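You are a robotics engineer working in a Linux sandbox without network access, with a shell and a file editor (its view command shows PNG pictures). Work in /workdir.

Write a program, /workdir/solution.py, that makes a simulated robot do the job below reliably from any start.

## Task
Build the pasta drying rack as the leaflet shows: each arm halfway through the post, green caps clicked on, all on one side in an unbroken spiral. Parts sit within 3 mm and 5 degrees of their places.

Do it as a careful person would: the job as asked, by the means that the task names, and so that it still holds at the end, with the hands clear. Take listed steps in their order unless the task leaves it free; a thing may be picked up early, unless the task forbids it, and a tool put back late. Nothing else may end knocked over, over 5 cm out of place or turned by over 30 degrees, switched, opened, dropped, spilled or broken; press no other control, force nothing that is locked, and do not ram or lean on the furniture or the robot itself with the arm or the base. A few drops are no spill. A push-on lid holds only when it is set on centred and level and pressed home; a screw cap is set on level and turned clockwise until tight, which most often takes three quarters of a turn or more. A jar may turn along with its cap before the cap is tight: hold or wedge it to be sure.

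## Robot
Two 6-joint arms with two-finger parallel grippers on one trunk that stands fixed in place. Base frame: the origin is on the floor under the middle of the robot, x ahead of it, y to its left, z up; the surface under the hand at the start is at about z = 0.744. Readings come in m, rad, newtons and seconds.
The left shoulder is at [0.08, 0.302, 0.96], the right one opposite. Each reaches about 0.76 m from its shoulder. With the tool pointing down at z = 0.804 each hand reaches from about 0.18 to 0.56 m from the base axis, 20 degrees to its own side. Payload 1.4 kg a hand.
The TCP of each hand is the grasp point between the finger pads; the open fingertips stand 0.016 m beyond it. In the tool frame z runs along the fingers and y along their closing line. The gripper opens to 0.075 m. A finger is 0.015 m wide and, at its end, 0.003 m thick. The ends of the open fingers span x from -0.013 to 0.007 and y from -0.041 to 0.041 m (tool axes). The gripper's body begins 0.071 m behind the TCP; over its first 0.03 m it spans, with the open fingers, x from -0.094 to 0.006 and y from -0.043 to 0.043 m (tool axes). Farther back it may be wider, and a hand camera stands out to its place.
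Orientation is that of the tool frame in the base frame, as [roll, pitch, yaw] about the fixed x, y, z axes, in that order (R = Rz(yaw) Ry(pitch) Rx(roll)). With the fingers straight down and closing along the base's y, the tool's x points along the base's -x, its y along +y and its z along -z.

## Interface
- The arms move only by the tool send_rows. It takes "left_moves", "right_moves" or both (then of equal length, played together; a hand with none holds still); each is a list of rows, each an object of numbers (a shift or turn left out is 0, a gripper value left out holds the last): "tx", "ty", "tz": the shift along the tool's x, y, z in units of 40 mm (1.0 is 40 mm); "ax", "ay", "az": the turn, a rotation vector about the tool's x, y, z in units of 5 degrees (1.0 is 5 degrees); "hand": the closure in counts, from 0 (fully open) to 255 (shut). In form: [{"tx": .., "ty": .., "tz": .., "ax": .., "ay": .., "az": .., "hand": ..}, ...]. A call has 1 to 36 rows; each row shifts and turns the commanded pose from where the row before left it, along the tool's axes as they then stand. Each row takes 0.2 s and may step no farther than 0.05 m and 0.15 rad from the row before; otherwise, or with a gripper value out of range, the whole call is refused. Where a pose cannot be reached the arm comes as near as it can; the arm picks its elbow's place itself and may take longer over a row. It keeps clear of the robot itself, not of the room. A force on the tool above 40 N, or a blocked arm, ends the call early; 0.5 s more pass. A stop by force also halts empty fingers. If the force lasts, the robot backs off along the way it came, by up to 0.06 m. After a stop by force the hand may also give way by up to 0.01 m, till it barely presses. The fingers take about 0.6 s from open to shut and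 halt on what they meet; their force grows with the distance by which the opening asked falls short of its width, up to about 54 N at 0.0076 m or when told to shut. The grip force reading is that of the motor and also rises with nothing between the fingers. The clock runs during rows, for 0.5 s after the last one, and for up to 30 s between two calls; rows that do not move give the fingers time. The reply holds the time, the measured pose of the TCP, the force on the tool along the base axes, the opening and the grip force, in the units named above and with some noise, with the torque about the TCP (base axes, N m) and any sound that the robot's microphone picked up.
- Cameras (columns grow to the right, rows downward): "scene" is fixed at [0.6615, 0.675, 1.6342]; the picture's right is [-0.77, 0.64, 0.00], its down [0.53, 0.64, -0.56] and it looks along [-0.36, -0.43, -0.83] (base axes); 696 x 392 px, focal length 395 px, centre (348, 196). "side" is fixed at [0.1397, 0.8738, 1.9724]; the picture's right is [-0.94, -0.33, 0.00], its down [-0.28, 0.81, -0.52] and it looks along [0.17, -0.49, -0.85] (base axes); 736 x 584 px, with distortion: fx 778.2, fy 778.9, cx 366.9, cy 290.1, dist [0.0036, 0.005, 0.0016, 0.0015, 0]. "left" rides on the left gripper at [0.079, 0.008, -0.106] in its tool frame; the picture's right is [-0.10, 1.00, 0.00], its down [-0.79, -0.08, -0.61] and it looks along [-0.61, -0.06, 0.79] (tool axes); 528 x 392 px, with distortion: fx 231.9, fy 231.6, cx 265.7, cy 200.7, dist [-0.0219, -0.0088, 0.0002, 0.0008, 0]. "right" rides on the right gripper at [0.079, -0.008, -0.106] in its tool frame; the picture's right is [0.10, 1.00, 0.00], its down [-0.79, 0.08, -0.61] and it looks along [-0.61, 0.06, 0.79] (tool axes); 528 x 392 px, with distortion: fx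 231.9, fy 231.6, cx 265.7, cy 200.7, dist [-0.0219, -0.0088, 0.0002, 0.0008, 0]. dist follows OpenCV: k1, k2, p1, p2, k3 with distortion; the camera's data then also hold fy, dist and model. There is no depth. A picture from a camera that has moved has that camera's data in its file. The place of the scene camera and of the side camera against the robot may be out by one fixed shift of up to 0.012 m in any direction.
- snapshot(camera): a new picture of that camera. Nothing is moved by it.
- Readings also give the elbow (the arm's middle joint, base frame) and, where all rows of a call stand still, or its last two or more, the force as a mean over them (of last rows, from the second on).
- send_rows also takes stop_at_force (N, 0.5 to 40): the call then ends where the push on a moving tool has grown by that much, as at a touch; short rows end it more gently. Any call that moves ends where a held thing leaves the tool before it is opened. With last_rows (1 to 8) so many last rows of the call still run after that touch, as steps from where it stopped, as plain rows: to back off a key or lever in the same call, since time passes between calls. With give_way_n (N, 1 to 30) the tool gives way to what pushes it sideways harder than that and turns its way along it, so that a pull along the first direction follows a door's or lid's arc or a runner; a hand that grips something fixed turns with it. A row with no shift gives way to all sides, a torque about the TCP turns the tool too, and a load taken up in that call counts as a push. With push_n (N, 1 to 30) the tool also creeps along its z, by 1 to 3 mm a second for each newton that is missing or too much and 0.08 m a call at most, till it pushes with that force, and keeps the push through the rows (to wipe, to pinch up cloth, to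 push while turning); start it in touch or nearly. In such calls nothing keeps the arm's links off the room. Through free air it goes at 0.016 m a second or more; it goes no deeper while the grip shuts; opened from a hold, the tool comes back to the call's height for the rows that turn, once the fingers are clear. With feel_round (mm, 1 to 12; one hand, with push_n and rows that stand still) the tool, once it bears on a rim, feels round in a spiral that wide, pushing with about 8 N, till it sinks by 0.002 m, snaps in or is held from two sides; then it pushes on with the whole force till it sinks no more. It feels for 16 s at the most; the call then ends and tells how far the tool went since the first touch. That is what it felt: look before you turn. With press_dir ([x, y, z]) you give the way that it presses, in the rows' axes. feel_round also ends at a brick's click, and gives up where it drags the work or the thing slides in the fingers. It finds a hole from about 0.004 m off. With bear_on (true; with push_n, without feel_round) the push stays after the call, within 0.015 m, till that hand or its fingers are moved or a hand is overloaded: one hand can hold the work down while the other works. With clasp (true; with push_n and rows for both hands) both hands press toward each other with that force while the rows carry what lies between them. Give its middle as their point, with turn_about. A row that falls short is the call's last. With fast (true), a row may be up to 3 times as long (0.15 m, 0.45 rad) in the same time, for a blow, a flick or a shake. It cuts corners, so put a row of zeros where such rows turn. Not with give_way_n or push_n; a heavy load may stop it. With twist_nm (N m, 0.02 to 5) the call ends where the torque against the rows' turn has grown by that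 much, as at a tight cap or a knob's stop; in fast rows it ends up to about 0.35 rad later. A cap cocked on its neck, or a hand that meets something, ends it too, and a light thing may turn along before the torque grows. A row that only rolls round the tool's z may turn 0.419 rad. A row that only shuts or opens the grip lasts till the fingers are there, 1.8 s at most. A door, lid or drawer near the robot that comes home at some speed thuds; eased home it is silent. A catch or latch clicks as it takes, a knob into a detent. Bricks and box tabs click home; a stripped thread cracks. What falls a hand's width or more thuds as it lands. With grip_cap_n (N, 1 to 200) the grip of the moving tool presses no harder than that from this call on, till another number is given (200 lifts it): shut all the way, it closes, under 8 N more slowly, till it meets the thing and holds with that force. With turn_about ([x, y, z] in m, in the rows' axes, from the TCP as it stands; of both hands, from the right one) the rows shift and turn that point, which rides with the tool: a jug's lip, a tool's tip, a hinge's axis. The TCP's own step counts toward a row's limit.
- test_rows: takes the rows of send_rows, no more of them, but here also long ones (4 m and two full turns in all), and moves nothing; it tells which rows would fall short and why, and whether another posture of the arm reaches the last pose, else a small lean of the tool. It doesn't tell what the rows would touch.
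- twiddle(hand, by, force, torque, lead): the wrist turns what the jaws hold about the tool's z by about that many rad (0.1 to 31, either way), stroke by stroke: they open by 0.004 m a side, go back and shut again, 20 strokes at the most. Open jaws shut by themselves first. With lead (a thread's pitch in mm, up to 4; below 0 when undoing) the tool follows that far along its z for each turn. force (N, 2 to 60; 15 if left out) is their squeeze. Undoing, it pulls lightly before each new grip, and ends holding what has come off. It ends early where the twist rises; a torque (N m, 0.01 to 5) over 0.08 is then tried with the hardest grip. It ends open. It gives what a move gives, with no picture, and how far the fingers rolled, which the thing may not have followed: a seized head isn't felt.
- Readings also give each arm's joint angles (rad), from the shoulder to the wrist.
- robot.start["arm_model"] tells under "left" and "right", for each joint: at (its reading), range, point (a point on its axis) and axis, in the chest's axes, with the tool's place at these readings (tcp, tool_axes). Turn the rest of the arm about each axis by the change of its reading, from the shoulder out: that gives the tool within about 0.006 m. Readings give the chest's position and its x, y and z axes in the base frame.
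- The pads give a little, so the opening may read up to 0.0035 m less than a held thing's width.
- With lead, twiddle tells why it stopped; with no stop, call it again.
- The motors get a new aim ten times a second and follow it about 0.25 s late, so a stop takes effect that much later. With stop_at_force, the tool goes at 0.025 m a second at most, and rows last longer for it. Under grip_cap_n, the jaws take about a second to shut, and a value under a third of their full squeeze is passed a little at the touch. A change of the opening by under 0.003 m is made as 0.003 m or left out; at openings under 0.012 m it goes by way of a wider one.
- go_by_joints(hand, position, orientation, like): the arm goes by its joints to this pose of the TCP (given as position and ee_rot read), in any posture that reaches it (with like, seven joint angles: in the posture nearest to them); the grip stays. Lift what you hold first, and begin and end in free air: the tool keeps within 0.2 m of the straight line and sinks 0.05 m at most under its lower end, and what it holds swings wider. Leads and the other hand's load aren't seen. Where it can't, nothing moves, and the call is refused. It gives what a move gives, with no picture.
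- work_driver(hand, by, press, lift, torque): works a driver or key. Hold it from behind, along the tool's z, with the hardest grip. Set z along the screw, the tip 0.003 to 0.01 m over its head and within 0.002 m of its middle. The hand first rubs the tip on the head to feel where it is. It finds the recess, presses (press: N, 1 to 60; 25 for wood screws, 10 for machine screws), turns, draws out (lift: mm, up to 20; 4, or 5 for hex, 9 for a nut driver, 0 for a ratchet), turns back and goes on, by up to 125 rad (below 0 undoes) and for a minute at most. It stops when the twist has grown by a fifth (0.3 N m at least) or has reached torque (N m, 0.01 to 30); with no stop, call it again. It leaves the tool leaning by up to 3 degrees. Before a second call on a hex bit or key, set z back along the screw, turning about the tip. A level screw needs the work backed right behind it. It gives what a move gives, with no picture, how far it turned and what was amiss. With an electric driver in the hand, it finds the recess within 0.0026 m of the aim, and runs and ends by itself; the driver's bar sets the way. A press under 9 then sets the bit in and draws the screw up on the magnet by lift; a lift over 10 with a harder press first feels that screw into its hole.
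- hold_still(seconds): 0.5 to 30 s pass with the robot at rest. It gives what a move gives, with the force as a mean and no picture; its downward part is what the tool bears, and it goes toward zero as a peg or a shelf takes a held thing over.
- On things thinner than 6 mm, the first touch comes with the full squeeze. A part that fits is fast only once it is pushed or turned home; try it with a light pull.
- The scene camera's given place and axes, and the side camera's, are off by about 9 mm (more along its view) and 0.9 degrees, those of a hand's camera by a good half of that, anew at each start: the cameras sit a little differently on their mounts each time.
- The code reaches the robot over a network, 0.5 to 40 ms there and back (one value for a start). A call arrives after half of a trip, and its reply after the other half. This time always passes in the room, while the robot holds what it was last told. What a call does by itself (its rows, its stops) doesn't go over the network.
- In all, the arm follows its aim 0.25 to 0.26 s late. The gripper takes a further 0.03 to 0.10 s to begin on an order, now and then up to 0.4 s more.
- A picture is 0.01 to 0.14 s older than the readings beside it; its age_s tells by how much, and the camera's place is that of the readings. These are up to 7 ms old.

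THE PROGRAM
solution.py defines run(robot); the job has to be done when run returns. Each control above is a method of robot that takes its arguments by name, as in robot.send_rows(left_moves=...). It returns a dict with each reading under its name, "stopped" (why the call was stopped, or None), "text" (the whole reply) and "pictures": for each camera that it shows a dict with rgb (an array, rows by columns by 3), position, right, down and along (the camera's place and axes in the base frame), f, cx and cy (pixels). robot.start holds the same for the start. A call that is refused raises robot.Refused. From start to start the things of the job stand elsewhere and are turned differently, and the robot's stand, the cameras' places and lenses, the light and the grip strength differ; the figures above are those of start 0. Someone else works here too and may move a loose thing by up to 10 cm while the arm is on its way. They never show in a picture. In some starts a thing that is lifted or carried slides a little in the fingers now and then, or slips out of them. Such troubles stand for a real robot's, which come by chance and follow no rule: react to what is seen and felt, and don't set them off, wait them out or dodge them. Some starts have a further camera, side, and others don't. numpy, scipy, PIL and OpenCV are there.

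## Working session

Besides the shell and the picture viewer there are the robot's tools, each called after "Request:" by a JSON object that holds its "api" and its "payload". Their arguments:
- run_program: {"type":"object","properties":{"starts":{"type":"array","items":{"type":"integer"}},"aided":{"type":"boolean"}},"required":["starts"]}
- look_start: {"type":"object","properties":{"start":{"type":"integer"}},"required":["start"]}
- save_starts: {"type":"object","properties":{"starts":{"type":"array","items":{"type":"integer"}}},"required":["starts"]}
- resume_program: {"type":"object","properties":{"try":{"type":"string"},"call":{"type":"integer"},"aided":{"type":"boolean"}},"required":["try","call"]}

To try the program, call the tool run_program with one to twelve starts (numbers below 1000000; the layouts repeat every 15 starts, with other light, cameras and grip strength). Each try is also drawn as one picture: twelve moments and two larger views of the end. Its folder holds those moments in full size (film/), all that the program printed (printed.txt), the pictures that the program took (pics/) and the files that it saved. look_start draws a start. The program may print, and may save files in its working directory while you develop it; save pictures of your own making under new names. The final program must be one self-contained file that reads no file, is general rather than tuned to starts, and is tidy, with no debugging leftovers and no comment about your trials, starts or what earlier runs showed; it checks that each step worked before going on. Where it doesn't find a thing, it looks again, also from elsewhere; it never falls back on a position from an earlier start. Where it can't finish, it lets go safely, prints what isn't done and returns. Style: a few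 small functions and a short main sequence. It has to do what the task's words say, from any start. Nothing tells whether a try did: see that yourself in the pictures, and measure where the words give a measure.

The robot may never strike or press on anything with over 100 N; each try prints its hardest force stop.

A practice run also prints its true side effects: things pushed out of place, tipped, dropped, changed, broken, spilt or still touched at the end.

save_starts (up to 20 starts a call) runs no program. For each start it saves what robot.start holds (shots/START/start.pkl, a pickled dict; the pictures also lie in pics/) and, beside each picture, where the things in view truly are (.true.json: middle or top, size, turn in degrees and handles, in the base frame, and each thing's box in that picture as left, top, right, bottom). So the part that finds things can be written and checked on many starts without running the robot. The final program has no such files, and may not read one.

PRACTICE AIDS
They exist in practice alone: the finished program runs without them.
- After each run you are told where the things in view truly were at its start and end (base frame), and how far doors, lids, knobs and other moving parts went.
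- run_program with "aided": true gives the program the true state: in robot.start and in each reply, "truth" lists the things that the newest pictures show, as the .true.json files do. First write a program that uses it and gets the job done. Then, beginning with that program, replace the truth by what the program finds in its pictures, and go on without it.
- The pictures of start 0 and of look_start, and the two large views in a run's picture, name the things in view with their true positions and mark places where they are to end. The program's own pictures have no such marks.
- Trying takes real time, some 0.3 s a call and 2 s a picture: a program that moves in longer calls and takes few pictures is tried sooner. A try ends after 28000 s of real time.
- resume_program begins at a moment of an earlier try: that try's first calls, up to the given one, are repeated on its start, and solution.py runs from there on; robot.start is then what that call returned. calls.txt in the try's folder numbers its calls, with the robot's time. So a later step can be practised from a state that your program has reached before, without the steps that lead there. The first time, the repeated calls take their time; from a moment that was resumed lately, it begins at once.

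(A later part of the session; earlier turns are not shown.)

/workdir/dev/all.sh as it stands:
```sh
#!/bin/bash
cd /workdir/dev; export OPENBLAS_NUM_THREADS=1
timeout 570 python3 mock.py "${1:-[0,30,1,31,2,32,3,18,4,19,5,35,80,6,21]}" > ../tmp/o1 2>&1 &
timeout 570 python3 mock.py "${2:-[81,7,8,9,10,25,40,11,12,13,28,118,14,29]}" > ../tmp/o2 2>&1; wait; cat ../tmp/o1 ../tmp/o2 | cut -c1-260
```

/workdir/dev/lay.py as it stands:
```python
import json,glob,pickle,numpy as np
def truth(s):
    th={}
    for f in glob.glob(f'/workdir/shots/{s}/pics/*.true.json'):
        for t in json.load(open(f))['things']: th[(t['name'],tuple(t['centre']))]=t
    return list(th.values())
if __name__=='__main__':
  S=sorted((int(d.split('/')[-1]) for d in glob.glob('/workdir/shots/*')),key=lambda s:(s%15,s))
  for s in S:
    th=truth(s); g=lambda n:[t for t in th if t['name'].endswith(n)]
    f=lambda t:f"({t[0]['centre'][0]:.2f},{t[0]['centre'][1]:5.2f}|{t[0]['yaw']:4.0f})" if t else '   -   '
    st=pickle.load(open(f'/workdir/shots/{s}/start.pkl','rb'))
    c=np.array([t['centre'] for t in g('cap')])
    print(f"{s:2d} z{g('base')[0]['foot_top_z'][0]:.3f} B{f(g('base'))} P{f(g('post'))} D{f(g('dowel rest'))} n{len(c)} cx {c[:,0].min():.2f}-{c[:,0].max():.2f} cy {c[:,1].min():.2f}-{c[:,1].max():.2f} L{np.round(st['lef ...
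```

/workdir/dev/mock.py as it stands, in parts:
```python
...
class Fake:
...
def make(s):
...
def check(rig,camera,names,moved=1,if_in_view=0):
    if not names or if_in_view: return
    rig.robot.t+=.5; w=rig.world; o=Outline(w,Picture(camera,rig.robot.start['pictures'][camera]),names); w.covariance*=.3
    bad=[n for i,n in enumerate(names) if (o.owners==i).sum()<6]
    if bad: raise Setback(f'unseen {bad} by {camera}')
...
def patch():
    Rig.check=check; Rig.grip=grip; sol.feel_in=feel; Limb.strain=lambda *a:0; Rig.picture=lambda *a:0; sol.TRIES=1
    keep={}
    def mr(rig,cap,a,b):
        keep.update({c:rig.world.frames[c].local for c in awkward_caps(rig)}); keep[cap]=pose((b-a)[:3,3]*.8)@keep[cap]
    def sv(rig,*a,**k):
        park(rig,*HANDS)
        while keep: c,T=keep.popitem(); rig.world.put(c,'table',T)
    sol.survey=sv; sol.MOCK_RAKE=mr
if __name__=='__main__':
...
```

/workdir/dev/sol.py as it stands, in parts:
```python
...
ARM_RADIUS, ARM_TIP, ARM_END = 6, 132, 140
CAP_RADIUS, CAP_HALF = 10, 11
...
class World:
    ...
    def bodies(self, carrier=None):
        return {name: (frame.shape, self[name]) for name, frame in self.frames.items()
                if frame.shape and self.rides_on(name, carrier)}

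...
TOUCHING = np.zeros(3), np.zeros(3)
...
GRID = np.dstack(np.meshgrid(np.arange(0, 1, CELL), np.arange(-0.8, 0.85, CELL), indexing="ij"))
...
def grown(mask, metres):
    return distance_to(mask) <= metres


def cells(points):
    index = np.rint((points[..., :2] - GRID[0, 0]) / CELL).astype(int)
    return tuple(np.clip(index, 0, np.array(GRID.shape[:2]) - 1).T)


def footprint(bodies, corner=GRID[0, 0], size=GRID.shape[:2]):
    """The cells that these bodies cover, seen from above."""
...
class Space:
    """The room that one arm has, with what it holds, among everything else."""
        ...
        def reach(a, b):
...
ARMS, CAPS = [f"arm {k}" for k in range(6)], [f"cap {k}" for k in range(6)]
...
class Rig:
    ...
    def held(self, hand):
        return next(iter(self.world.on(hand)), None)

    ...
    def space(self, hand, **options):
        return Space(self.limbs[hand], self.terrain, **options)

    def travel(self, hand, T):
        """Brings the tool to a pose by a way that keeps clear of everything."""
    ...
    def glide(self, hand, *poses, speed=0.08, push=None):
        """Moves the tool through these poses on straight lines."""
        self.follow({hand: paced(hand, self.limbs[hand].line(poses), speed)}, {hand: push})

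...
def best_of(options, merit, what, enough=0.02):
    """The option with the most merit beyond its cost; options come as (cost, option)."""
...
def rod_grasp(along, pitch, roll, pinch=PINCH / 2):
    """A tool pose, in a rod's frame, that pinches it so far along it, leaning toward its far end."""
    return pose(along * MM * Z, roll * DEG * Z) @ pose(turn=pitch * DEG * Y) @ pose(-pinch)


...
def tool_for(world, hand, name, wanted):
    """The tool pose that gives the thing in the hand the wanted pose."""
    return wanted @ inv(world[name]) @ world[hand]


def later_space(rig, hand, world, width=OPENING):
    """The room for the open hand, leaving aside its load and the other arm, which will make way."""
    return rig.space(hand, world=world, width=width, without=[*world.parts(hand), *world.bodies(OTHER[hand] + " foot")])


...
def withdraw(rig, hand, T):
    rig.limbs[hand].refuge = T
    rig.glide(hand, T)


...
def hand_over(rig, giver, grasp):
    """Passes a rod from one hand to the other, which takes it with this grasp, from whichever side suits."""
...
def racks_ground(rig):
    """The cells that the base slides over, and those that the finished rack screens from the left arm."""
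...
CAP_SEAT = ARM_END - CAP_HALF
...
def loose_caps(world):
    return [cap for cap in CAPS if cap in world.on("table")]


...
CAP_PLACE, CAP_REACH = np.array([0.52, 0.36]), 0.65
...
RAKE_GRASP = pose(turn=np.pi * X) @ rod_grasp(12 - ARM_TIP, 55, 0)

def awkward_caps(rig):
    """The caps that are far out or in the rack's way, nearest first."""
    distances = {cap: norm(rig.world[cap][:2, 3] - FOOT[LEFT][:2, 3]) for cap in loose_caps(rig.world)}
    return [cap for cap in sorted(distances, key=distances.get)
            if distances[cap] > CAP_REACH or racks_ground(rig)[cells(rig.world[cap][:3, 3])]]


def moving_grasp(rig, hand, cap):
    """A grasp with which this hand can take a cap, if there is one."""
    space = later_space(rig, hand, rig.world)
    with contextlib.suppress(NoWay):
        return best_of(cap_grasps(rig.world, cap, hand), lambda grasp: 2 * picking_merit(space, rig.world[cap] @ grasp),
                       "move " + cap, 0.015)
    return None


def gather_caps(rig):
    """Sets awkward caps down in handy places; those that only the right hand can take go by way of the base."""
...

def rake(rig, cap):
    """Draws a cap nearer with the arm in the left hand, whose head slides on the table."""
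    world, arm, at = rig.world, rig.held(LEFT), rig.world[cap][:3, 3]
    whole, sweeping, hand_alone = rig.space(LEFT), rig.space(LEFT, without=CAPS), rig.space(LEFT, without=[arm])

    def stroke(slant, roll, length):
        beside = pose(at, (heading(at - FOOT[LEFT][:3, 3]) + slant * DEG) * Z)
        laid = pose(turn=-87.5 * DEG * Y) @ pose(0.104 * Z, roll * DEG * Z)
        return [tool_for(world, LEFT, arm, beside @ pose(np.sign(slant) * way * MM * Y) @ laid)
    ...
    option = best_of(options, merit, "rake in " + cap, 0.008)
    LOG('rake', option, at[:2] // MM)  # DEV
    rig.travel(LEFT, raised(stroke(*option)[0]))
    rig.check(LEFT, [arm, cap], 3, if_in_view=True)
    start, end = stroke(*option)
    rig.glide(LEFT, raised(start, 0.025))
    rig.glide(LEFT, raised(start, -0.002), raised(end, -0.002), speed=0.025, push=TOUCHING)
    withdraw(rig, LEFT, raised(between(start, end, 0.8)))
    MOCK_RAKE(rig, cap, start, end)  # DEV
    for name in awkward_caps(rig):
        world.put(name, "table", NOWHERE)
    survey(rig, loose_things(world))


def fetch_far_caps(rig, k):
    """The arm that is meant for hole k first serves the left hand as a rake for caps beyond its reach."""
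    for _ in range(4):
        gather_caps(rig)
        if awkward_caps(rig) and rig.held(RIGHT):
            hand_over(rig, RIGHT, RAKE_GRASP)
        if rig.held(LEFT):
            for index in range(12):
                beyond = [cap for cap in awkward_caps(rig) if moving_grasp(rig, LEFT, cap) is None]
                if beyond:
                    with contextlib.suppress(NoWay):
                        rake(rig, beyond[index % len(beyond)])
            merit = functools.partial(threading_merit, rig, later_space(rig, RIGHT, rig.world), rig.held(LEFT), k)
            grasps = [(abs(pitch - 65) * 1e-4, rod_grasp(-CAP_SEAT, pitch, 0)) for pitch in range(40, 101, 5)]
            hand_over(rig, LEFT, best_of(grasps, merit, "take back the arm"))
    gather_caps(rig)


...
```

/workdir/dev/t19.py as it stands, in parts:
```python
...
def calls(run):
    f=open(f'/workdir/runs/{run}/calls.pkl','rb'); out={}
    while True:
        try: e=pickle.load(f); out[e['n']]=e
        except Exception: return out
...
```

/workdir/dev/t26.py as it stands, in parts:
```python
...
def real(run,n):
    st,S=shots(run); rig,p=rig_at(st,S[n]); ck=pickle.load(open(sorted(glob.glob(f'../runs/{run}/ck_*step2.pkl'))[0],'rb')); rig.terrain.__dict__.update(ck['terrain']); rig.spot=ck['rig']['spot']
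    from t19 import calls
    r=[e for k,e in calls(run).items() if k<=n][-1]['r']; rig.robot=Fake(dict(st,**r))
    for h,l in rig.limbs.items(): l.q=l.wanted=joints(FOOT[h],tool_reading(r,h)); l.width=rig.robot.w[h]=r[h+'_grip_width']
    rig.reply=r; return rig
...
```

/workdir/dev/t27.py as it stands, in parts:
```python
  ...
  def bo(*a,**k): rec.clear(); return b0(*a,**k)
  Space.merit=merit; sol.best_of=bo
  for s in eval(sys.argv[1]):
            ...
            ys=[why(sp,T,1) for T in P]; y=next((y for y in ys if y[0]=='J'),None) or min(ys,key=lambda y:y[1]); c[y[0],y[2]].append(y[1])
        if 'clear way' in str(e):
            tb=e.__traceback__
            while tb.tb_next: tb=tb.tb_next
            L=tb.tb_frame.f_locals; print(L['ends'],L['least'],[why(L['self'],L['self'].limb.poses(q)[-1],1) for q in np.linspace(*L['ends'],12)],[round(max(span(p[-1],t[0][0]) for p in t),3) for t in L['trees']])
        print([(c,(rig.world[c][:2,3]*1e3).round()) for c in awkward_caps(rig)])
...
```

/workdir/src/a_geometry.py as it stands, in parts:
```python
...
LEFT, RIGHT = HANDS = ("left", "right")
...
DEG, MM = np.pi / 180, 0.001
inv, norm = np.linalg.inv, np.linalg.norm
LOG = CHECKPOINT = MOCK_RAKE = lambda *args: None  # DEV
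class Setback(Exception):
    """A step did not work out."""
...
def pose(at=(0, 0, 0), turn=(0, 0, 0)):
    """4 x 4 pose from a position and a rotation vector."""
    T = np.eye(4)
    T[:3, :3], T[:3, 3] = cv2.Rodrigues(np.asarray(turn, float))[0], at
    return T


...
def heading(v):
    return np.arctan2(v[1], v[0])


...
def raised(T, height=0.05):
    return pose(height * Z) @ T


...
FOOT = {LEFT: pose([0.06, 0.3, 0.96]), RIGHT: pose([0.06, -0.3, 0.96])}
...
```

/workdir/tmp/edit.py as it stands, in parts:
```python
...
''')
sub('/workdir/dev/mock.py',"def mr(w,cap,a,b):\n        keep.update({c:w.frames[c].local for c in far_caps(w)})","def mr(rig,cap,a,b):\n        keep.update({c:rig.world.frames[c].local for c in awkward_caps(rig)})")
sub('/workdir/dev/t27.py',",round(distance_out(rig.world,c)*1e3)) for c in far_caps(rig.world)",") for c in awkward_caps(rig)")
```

```bash
cd /workdir && dev/e <<'E'
cut('l','def fetch_far_caps','','''def rake_any(rig):
    """Makes one stroke at a cap that the left hand cannot take; tells whether there was one to make."""
    for cap in awkward_caps(rig):
        if moving_grasp(rig, LEFT, cap) is None:
            with contextlib.suppress(NoWay):
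                rake(rig, cap)
                return True
    return False


def fetch_far_caps(rig, k):
    """The arm that is meant for hole k first serves the left hand as a rake for caps beyond its reach."""
    gather_caps(rig)
    for _ in range(3):
        if awkward_caps(rig) and rig.held(RIGHT):
            hand_over(rig, RIGHT, RAKE_GRASP)
        if rig.held(LEFT):
            strokes = next(count for count in itertools.count() if count == 12 or not rake_any(rig))
            merit = functools.partial(threading_merit, rig, later_space(rig, RIGHT, rig.world), rig.held(LEFT), k)
            grasps = [(abs(pitch - 65) * 1e-4, rod_grasp(-CAP_SEAT, pitch, 0)) for pitch in range(40, 101, 5)]
            hand_over(rig, LEFT, best_of(grasps, merit, "take back the arm"))
            gather_caps(rig)
            if not strokes:
                return
''')
sub('/workdir/dev/t27.py','  Space.merit=merit; ','''  r0=sol.rake
  def rk(*a):
    try: r0(*a)
    except NoWay as e: raise Setback(str(e))
  sol.rake=rk; Space.merit=merit; ''')
E
cd dev; timeout 300 python3 t27.py "[21,81,28]" 5
```

```text
21 no way to rake in cap 4 7128
[('cap 4', array([622.,  79.]))]
{('J', 3): (453, 0), ('g', ''): (13, 15), ('J', 2): (22, 0), ('t', ('f1', 'BASE', 0)): (10, 4), ('t', ('ARM', 'BASE', 0)): (94, 7), ('t', ('f2', 'CAP', 9)): (7, 11), ('t', ('f2', 'BASE', 0)): (18, 6), ('t', ('ARM', 'POST_REST', 2)): (6, -4), ('t', ('f1', 'CAP', 9)): (3, 11), ('t', ('f2', 'POST_REST', 2)): (11, 14), ('t', ('ARM', 'CAP', 9)): (3, 1), ('t', ('ARM', 'POST', 1)): (3, -18), ('t', ('f1', 'POST_REST', 2)): (2, -2), ('t', ('PALM', 'CAP', 4)): (1, -3), ('t', ('l3', 'CAP', 4)): (1, -9), ('t', ('PALM', 'BASE', 0)): (1, -4)}
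28 no way to rake in cap 1 7128
[('cap 1', array([687., 163.])), ('cap 2', array([761., 104.]))]
{('J', 3): (450, 0), ('g', ''): (42, 17), ('J', 2): (22, 0), ('t', ('f1', 'BASE', 0)): (36, -6), ('t', ('f2', 'CAP', 8)): (5, 13), ('t', ('ARM', 'POST_REST', 2)): (28, -2), ('t', ('PALM', 'POST', 1)): (30, -17), ('t', ('ARM', 'CAP', 7)): (9, 9), ('t', ('l3', 'POST', 1)): (10, -10), ('t', ('PALM', 'CAP', 8)): (4, -8), ('t', ('f2', 'BASE', 0)): (8, 8), ('t', ('l3', 'BASE', 0)): (1, -30), ('J', 1): (1, 0), ('t', ('f2', 'POST', 1)): (1, -18), ('t', ('ARM', 'BASE', 0)): (1, -10)}
```

View /workdir/tmp/a.png

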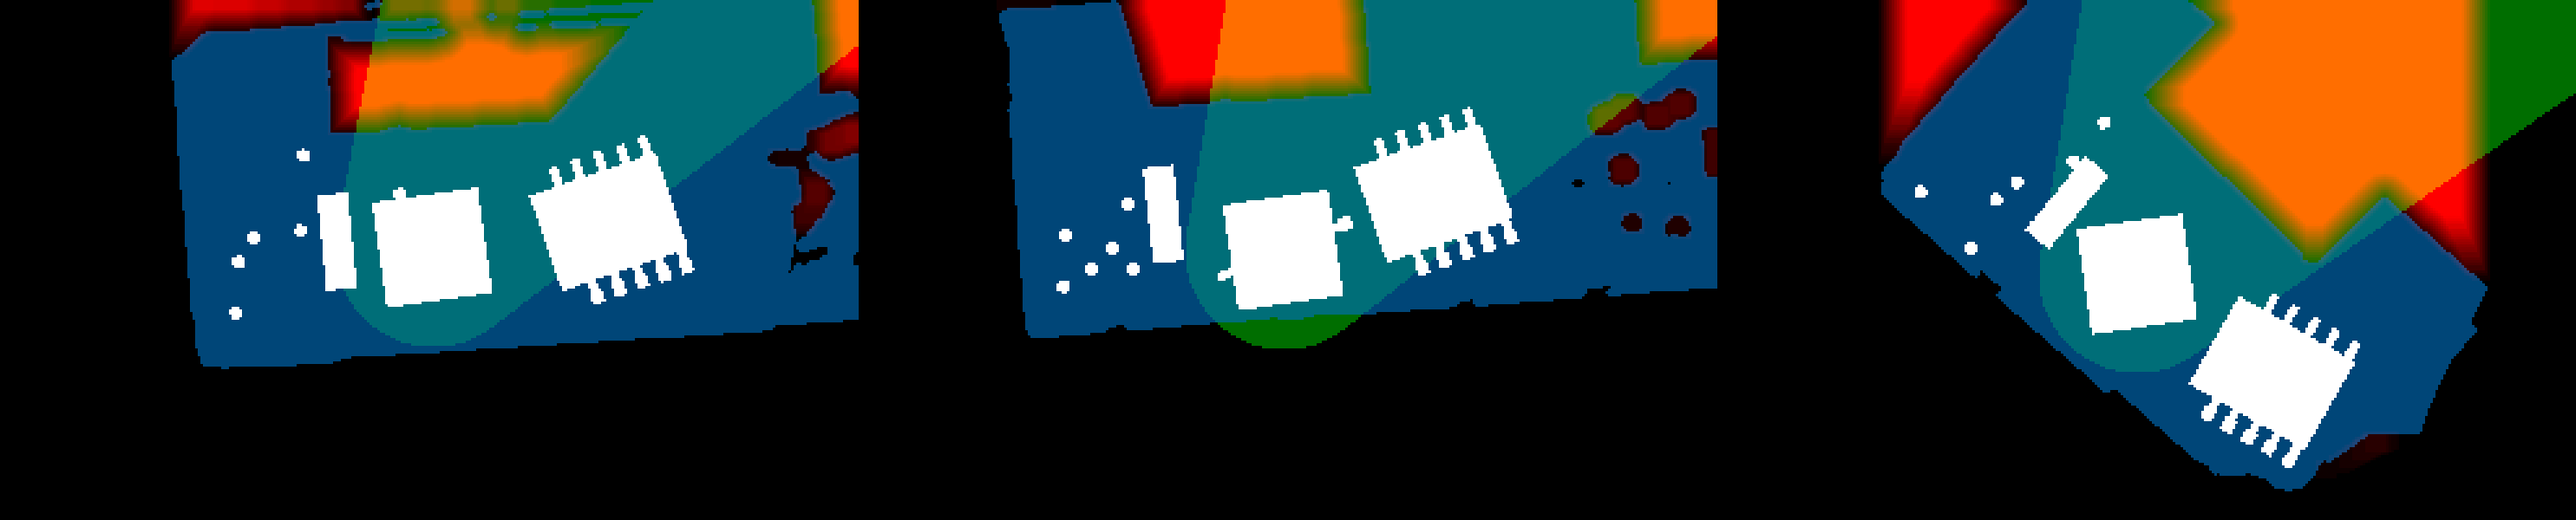

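```bash
cd /workdir && dev/e <<'E'
cut('l','def awkward_caps','def moving_grasp','''def handy_ground(rig):
    return (norm(GRID - FOOT[LEFT][:2, 3], axis=2) < CAP_REACH) & ~racks_ground(rig)


def awkward_caps(rig):
    """The caps that are far out or in the rack's way, nearest first."""
    caps = [cap for cap in loose_caps(rig.world) if not handy_ground(rig)[cells(rig.world[cap][:3, 3])]]
    return sorted(caps, key=lambda cap: norm(rig.world[cap][:3, 3] - FOOT[LEFT][:3, 3]))


''')
cut('l','def rake(','    MOCK_RAKE','''def way_to_go(rig):
    """For each cell, how far a cap has to slide from there, round what is in the way, to handy ground."""
    things = footprint(body for name, body in rig.world.bodies("table").items() if name not in CAPS)
    free = ~grown(things, 0.02) & (rig.terrain.height < 0.03) & (rig.terrain.inland > 0.02)
    reached, way = handy_ground(rig) & free, np.zeros(free.shape)
    for _ in range(40):
        way += 0.01 * ~reached
        reached = grown(reached, 0.012) & free
    return way


def rake(rig, cap):
    """Draws a cap nearer with the arm in the left hand, whose head slides on the table and serves as a hook."""
    world, arm, at, way = rig.world, rig.held(LEFT), rig.world[cap][:3, 3], way_to_go(rig)
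    whole, sweeping, hand_alone = rig.space(LEFT), rig.space(LEFT, without=CAPS), rig.space(LEFT, without=[arm])

    def beside(slant):
        return pose(at, (heading(at - FOOT[LEFT][:3, 3]) + slant * DEG) * Z)

    def pull(slant, angle, length):
        return beside(slant)[:3, :3] @ [-np.sin(angle * DEG), np.sign(slant) * np.cos(angle * DEG), 0] * length * MM

    def tool(slant, roll, shift):
        laid = pose(turn=-87.5 * DEG * Y) @ pose(0.102 * Z, roll * DEG * Z)
        return tool_for(world, LEFT, arm, pose(shift - pull(slant, 0, ARM_RADIUS + CAP_RADIUS)) @ beside(slant) @ laid)

    @functools.cache
    def starting_merit(slant, roll):
        start = tool(slant, roll, pull(slant, 0, -12) + 0.01 * Z)
        return whole.merit(start, raised(start))

    def merit(option):
        end = raised(tool(*option), 0.01) if starting_merit(*option[:2]) > 0.003 else None
        return end is not None and min(starting_merit(*option[:2]), sweeping.merit(end, raised(end)), hand_alone.merit(end))

    options = []
    for slant, angle, length in itertools.product([*range(-85, -19, 5), *range(20, 86, 5)], (0, 20, 40), (60, 40, 25)):
        track = way[cells(at + np.linspace(0, pull(slant, angle, length), 6))]
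        if track[-1] < track[0] >= track.max():
            options += [(0.2 * track[-1] + 3e-5 * abs(angle - 15), (slant, roll, pull(slant, angle, length)))
                        for roll in range(0, 360, 10)]
    slant, roll, shift = best_of(options, merit, "rake in " + cap, 0.008)
    LOG('rake', slant, roll, at[:2] // MM, shift[:2] // MM)  # DEV
    rig.travel(LEFT, raised(tool(slant, roll, pull(slant, 0, -12))))
    rig.check(LEFT, [arm, cap], 3, if_in_view=True)
    start, touch, end = (tool(slant, roll, step - 0.002 * Z) for step in (pull(slant, 0, -12), 0, shift))
    rig.glide(LEFT, raised(start, 0.027))
    rig.glide(LEFT, start, touch, end, pose(pull(slant, 20, -8)) @ end, speed=0.025, push=TOUCHING)
    withdraw(rig, LEFT, raised(world[LEFT]))
''')
sub('l','MOCK_RAKE(rig, cap, start, end)','MOCK_RAKE(rig, cap, shift)')
sub('/workdir/dev/mock.py',"def mr(rig,cap,a,b):","def mr(rig,cap,d):")
sub('/workdir/dev/mock.py',"(b-a)[:3,3]*.8","d")
E
cd dev; timeout 300 python3 t27.py "[21,28]" 5;  ./all.sh "[18,4,5,80,12]" "[21,81,25,28,31]"
```

```text
28 the right arm has no room where it is to go 15
[]
{('J', 3): (10, 0), ('g', ''): (5, 3)}
flipped 18 OK t 801 n 394 cpu 35 [520  15  39 225] [(0, 38)] [39, -120, -83, 40] ('rake', -45, 110, array([815., 335.]), array([-60.,  -8.])) ('rake', -60, 110, array([756., 327.]), array([-59., -13.])) over 2 moved 0 low []
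4 OK t 944 n 474 cpu 50 [495  70   4 220] [(0, 108)] [-61, 40, -130, -93, -9, -9, 40, 8] ('rake', -75, 120, array([773., 358.]), array([-60.,   0.])) over 2 moved 4 low []
5 OK t 879 n 432 cpu 39 [520  10  44 256] [(0, 120)] [-73, 40, -130, -84, 40] ('rake', -75, 120, array([768., 209.]), array([-59.,  12.])) over 2 moved 2 low []
flipped 80 OK t 933 n 455 cpu 50 [515  -9  19 200] [(0, 120)] [-73, 40, -130, -83, 40] ('rake', -70, 110, array([777., 234.]), array([-60.,   5.])) ('rake', -65, 110, array([818., 160.]), array([-60.,   5.])) ('rake', -75, 110, array([759., 165.]), array([-58.
12 OK t 866 n 429 cpu 44 [490 -29  12 149] [(0, 83)] [-36, 40, -130, -74, 40] over 1 moved 3 low []
21 OK t 875 n 434 cpu 43 [520  15  14 210] [(0, 113)] [-66, 40, -130, -83, 40] ('rake', -75, 120, array([697.,  79.]), array([-44.,  41.])) over 2 moved 2 low []
81 OK t 982 n 483 cpu 52 [515  30  38 138] [(0, 113)] [-66, 40, -130, -83, -9, -9, 40] ('rake', -75, 120, array([750., 142.]), array([-48.,  36.])) over 4 moved 3 low []
25 OK t 889 n 451 cpu 43 [515  -9  41 195] [(0, 104)] [-57, 40, -130, -83, 40] over 1 moved 5 low []
28 step 4 the right arm has no room where it is to go @mount_first_arm>mount_arm>thread_arm>travel>route t 238 n 113 cpu 24 [470  40  21 214] [(0, 113)] [] ('rake', -70, 100, array([760., 174.]), array([-60.,  10.])) ('rake', -70, 100, array([760., 103.]), arr
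31 OK t 768 n 389 cpu 39 [520  10  21 200] [(0, 40)] [47, -130, -84, 40] over 0 moved 2 low []
```

```bash
cd /workdir/dev && sed -i "s/if 'clear way' in str(e):/if 'clear way' in str(e) or 'no room' in str(e):/; s/,\[round(max(span(p\[-1\],t\[0\]\[0\]) for p in t),3) for t in L\['trees'\]\]//; s/np.linspace(\*L\['ends'\],12)/np.linspace(*L['ends'],3)/" t27.py && python3 t27.py "[28]" 5; python3 mock.py "[28]" v | grep 'STEP 4' | cut -c1-2500
```

```text
28 the right arm has no room where it is to go 15
[[-0.355 -0.177  0.062  1.396  0.019  0.015]
 [-0.012  0.498  0.128  0.279  0.644 -1.912]] [ 0.038 -0.009] [('t', 40, ('PALM', 'BASE', 0)), ('t', 40, ('PALM', 'BASE', 0)), ('g', -7, '')]
[]
{('J', 3): (10, 0), ('g', ''): (5, 3)}
STEP 4 101 8 ARM 0 113   best take an arm (16, 15)   best hand over arm 0 (60, 6)   best hand over arm 0 (20, -4)   best hand over arm 0 (16, -4)   best rake in cap 1 (8, 2) rake -70 100 [760. 174.] [-60.  10.]   best move cap 1 (15, 4)   best rake in cap 2 (8, 15) rake -70 100 [760. 103.] [-33.  23.]   best move cap 1 (15, 4)   best move cap 2 (10, 3)   best take back the arm (3, 0)   best hand over arm 0 (60, 6)   best hand over arm 0 (20, -4)   best hand over arm 0 (12, -4)   best move cap 1 (15, 4)   best put down cap 1 (7, 2)   best move cap 2 (10, 3)   best put down cap 2 (7, 2)   best thread arm 0 (3, 2)
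```

```bash
cd /workdir && dev/e <<'E'
sub('k','''ROLLS = sorted(range(-105, 106, 15), key=abs)
''','''ROLLS = sorted(range(-105, 106, 15), key=abs)
ARM_HOLDS = [(abs(pitch - 65) * 1e-4 + (along + CAP_SEAT) * 2e-4, (along, pitch))
             for along in (-CAP_SEAT, -62) for pitch in range(40, 101, 5)]
''')
sub('k','''    options = [(abs(pitch - 65) * 1e-4 + (along + CAP_SEAT) * 2e-4 + 0.001 * i, (arm, along, pitch))
               for i, arm in enumerate(loose) for along in (-CAP_SEAT, -62) for pitch in range(40, 101, 5)]
''','''    options = [(cost + 0.001 * i, (arm, *hold)) for i, arm in enumerate(loose) for cost, hold in ARM_HOLDS]
''')
sub('l','grasps = [(abs(pitch - 65) * 1e-4, rod_grasp(-CAP_SEAT, pitch, 0)) for pitch in range(40, 101, 5)]','grasps = [(cost / 2, rod_grasp(*hold, 0)) for cost, hold in ARM_HOLDS]')
sub('m','TRIES = 2','TRIES = 3')
E
cd dev; python3 mock.py "[28]" | cut -c1-600
```

```text
28 step 4 the right arm has no room where it is to go @mount_first_arm>mount_arm>thread_arm>travel>route t 237 n 113 cpu 20 [470  40  21 214] [(0, 113)] [] ('rake', -70, 100, array([760., 174.]), array([-60.,  10.])) ('rake', -70, 100, array([760., 103.]), array([-33.,  23.])) over 3 moved 4 low []
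```

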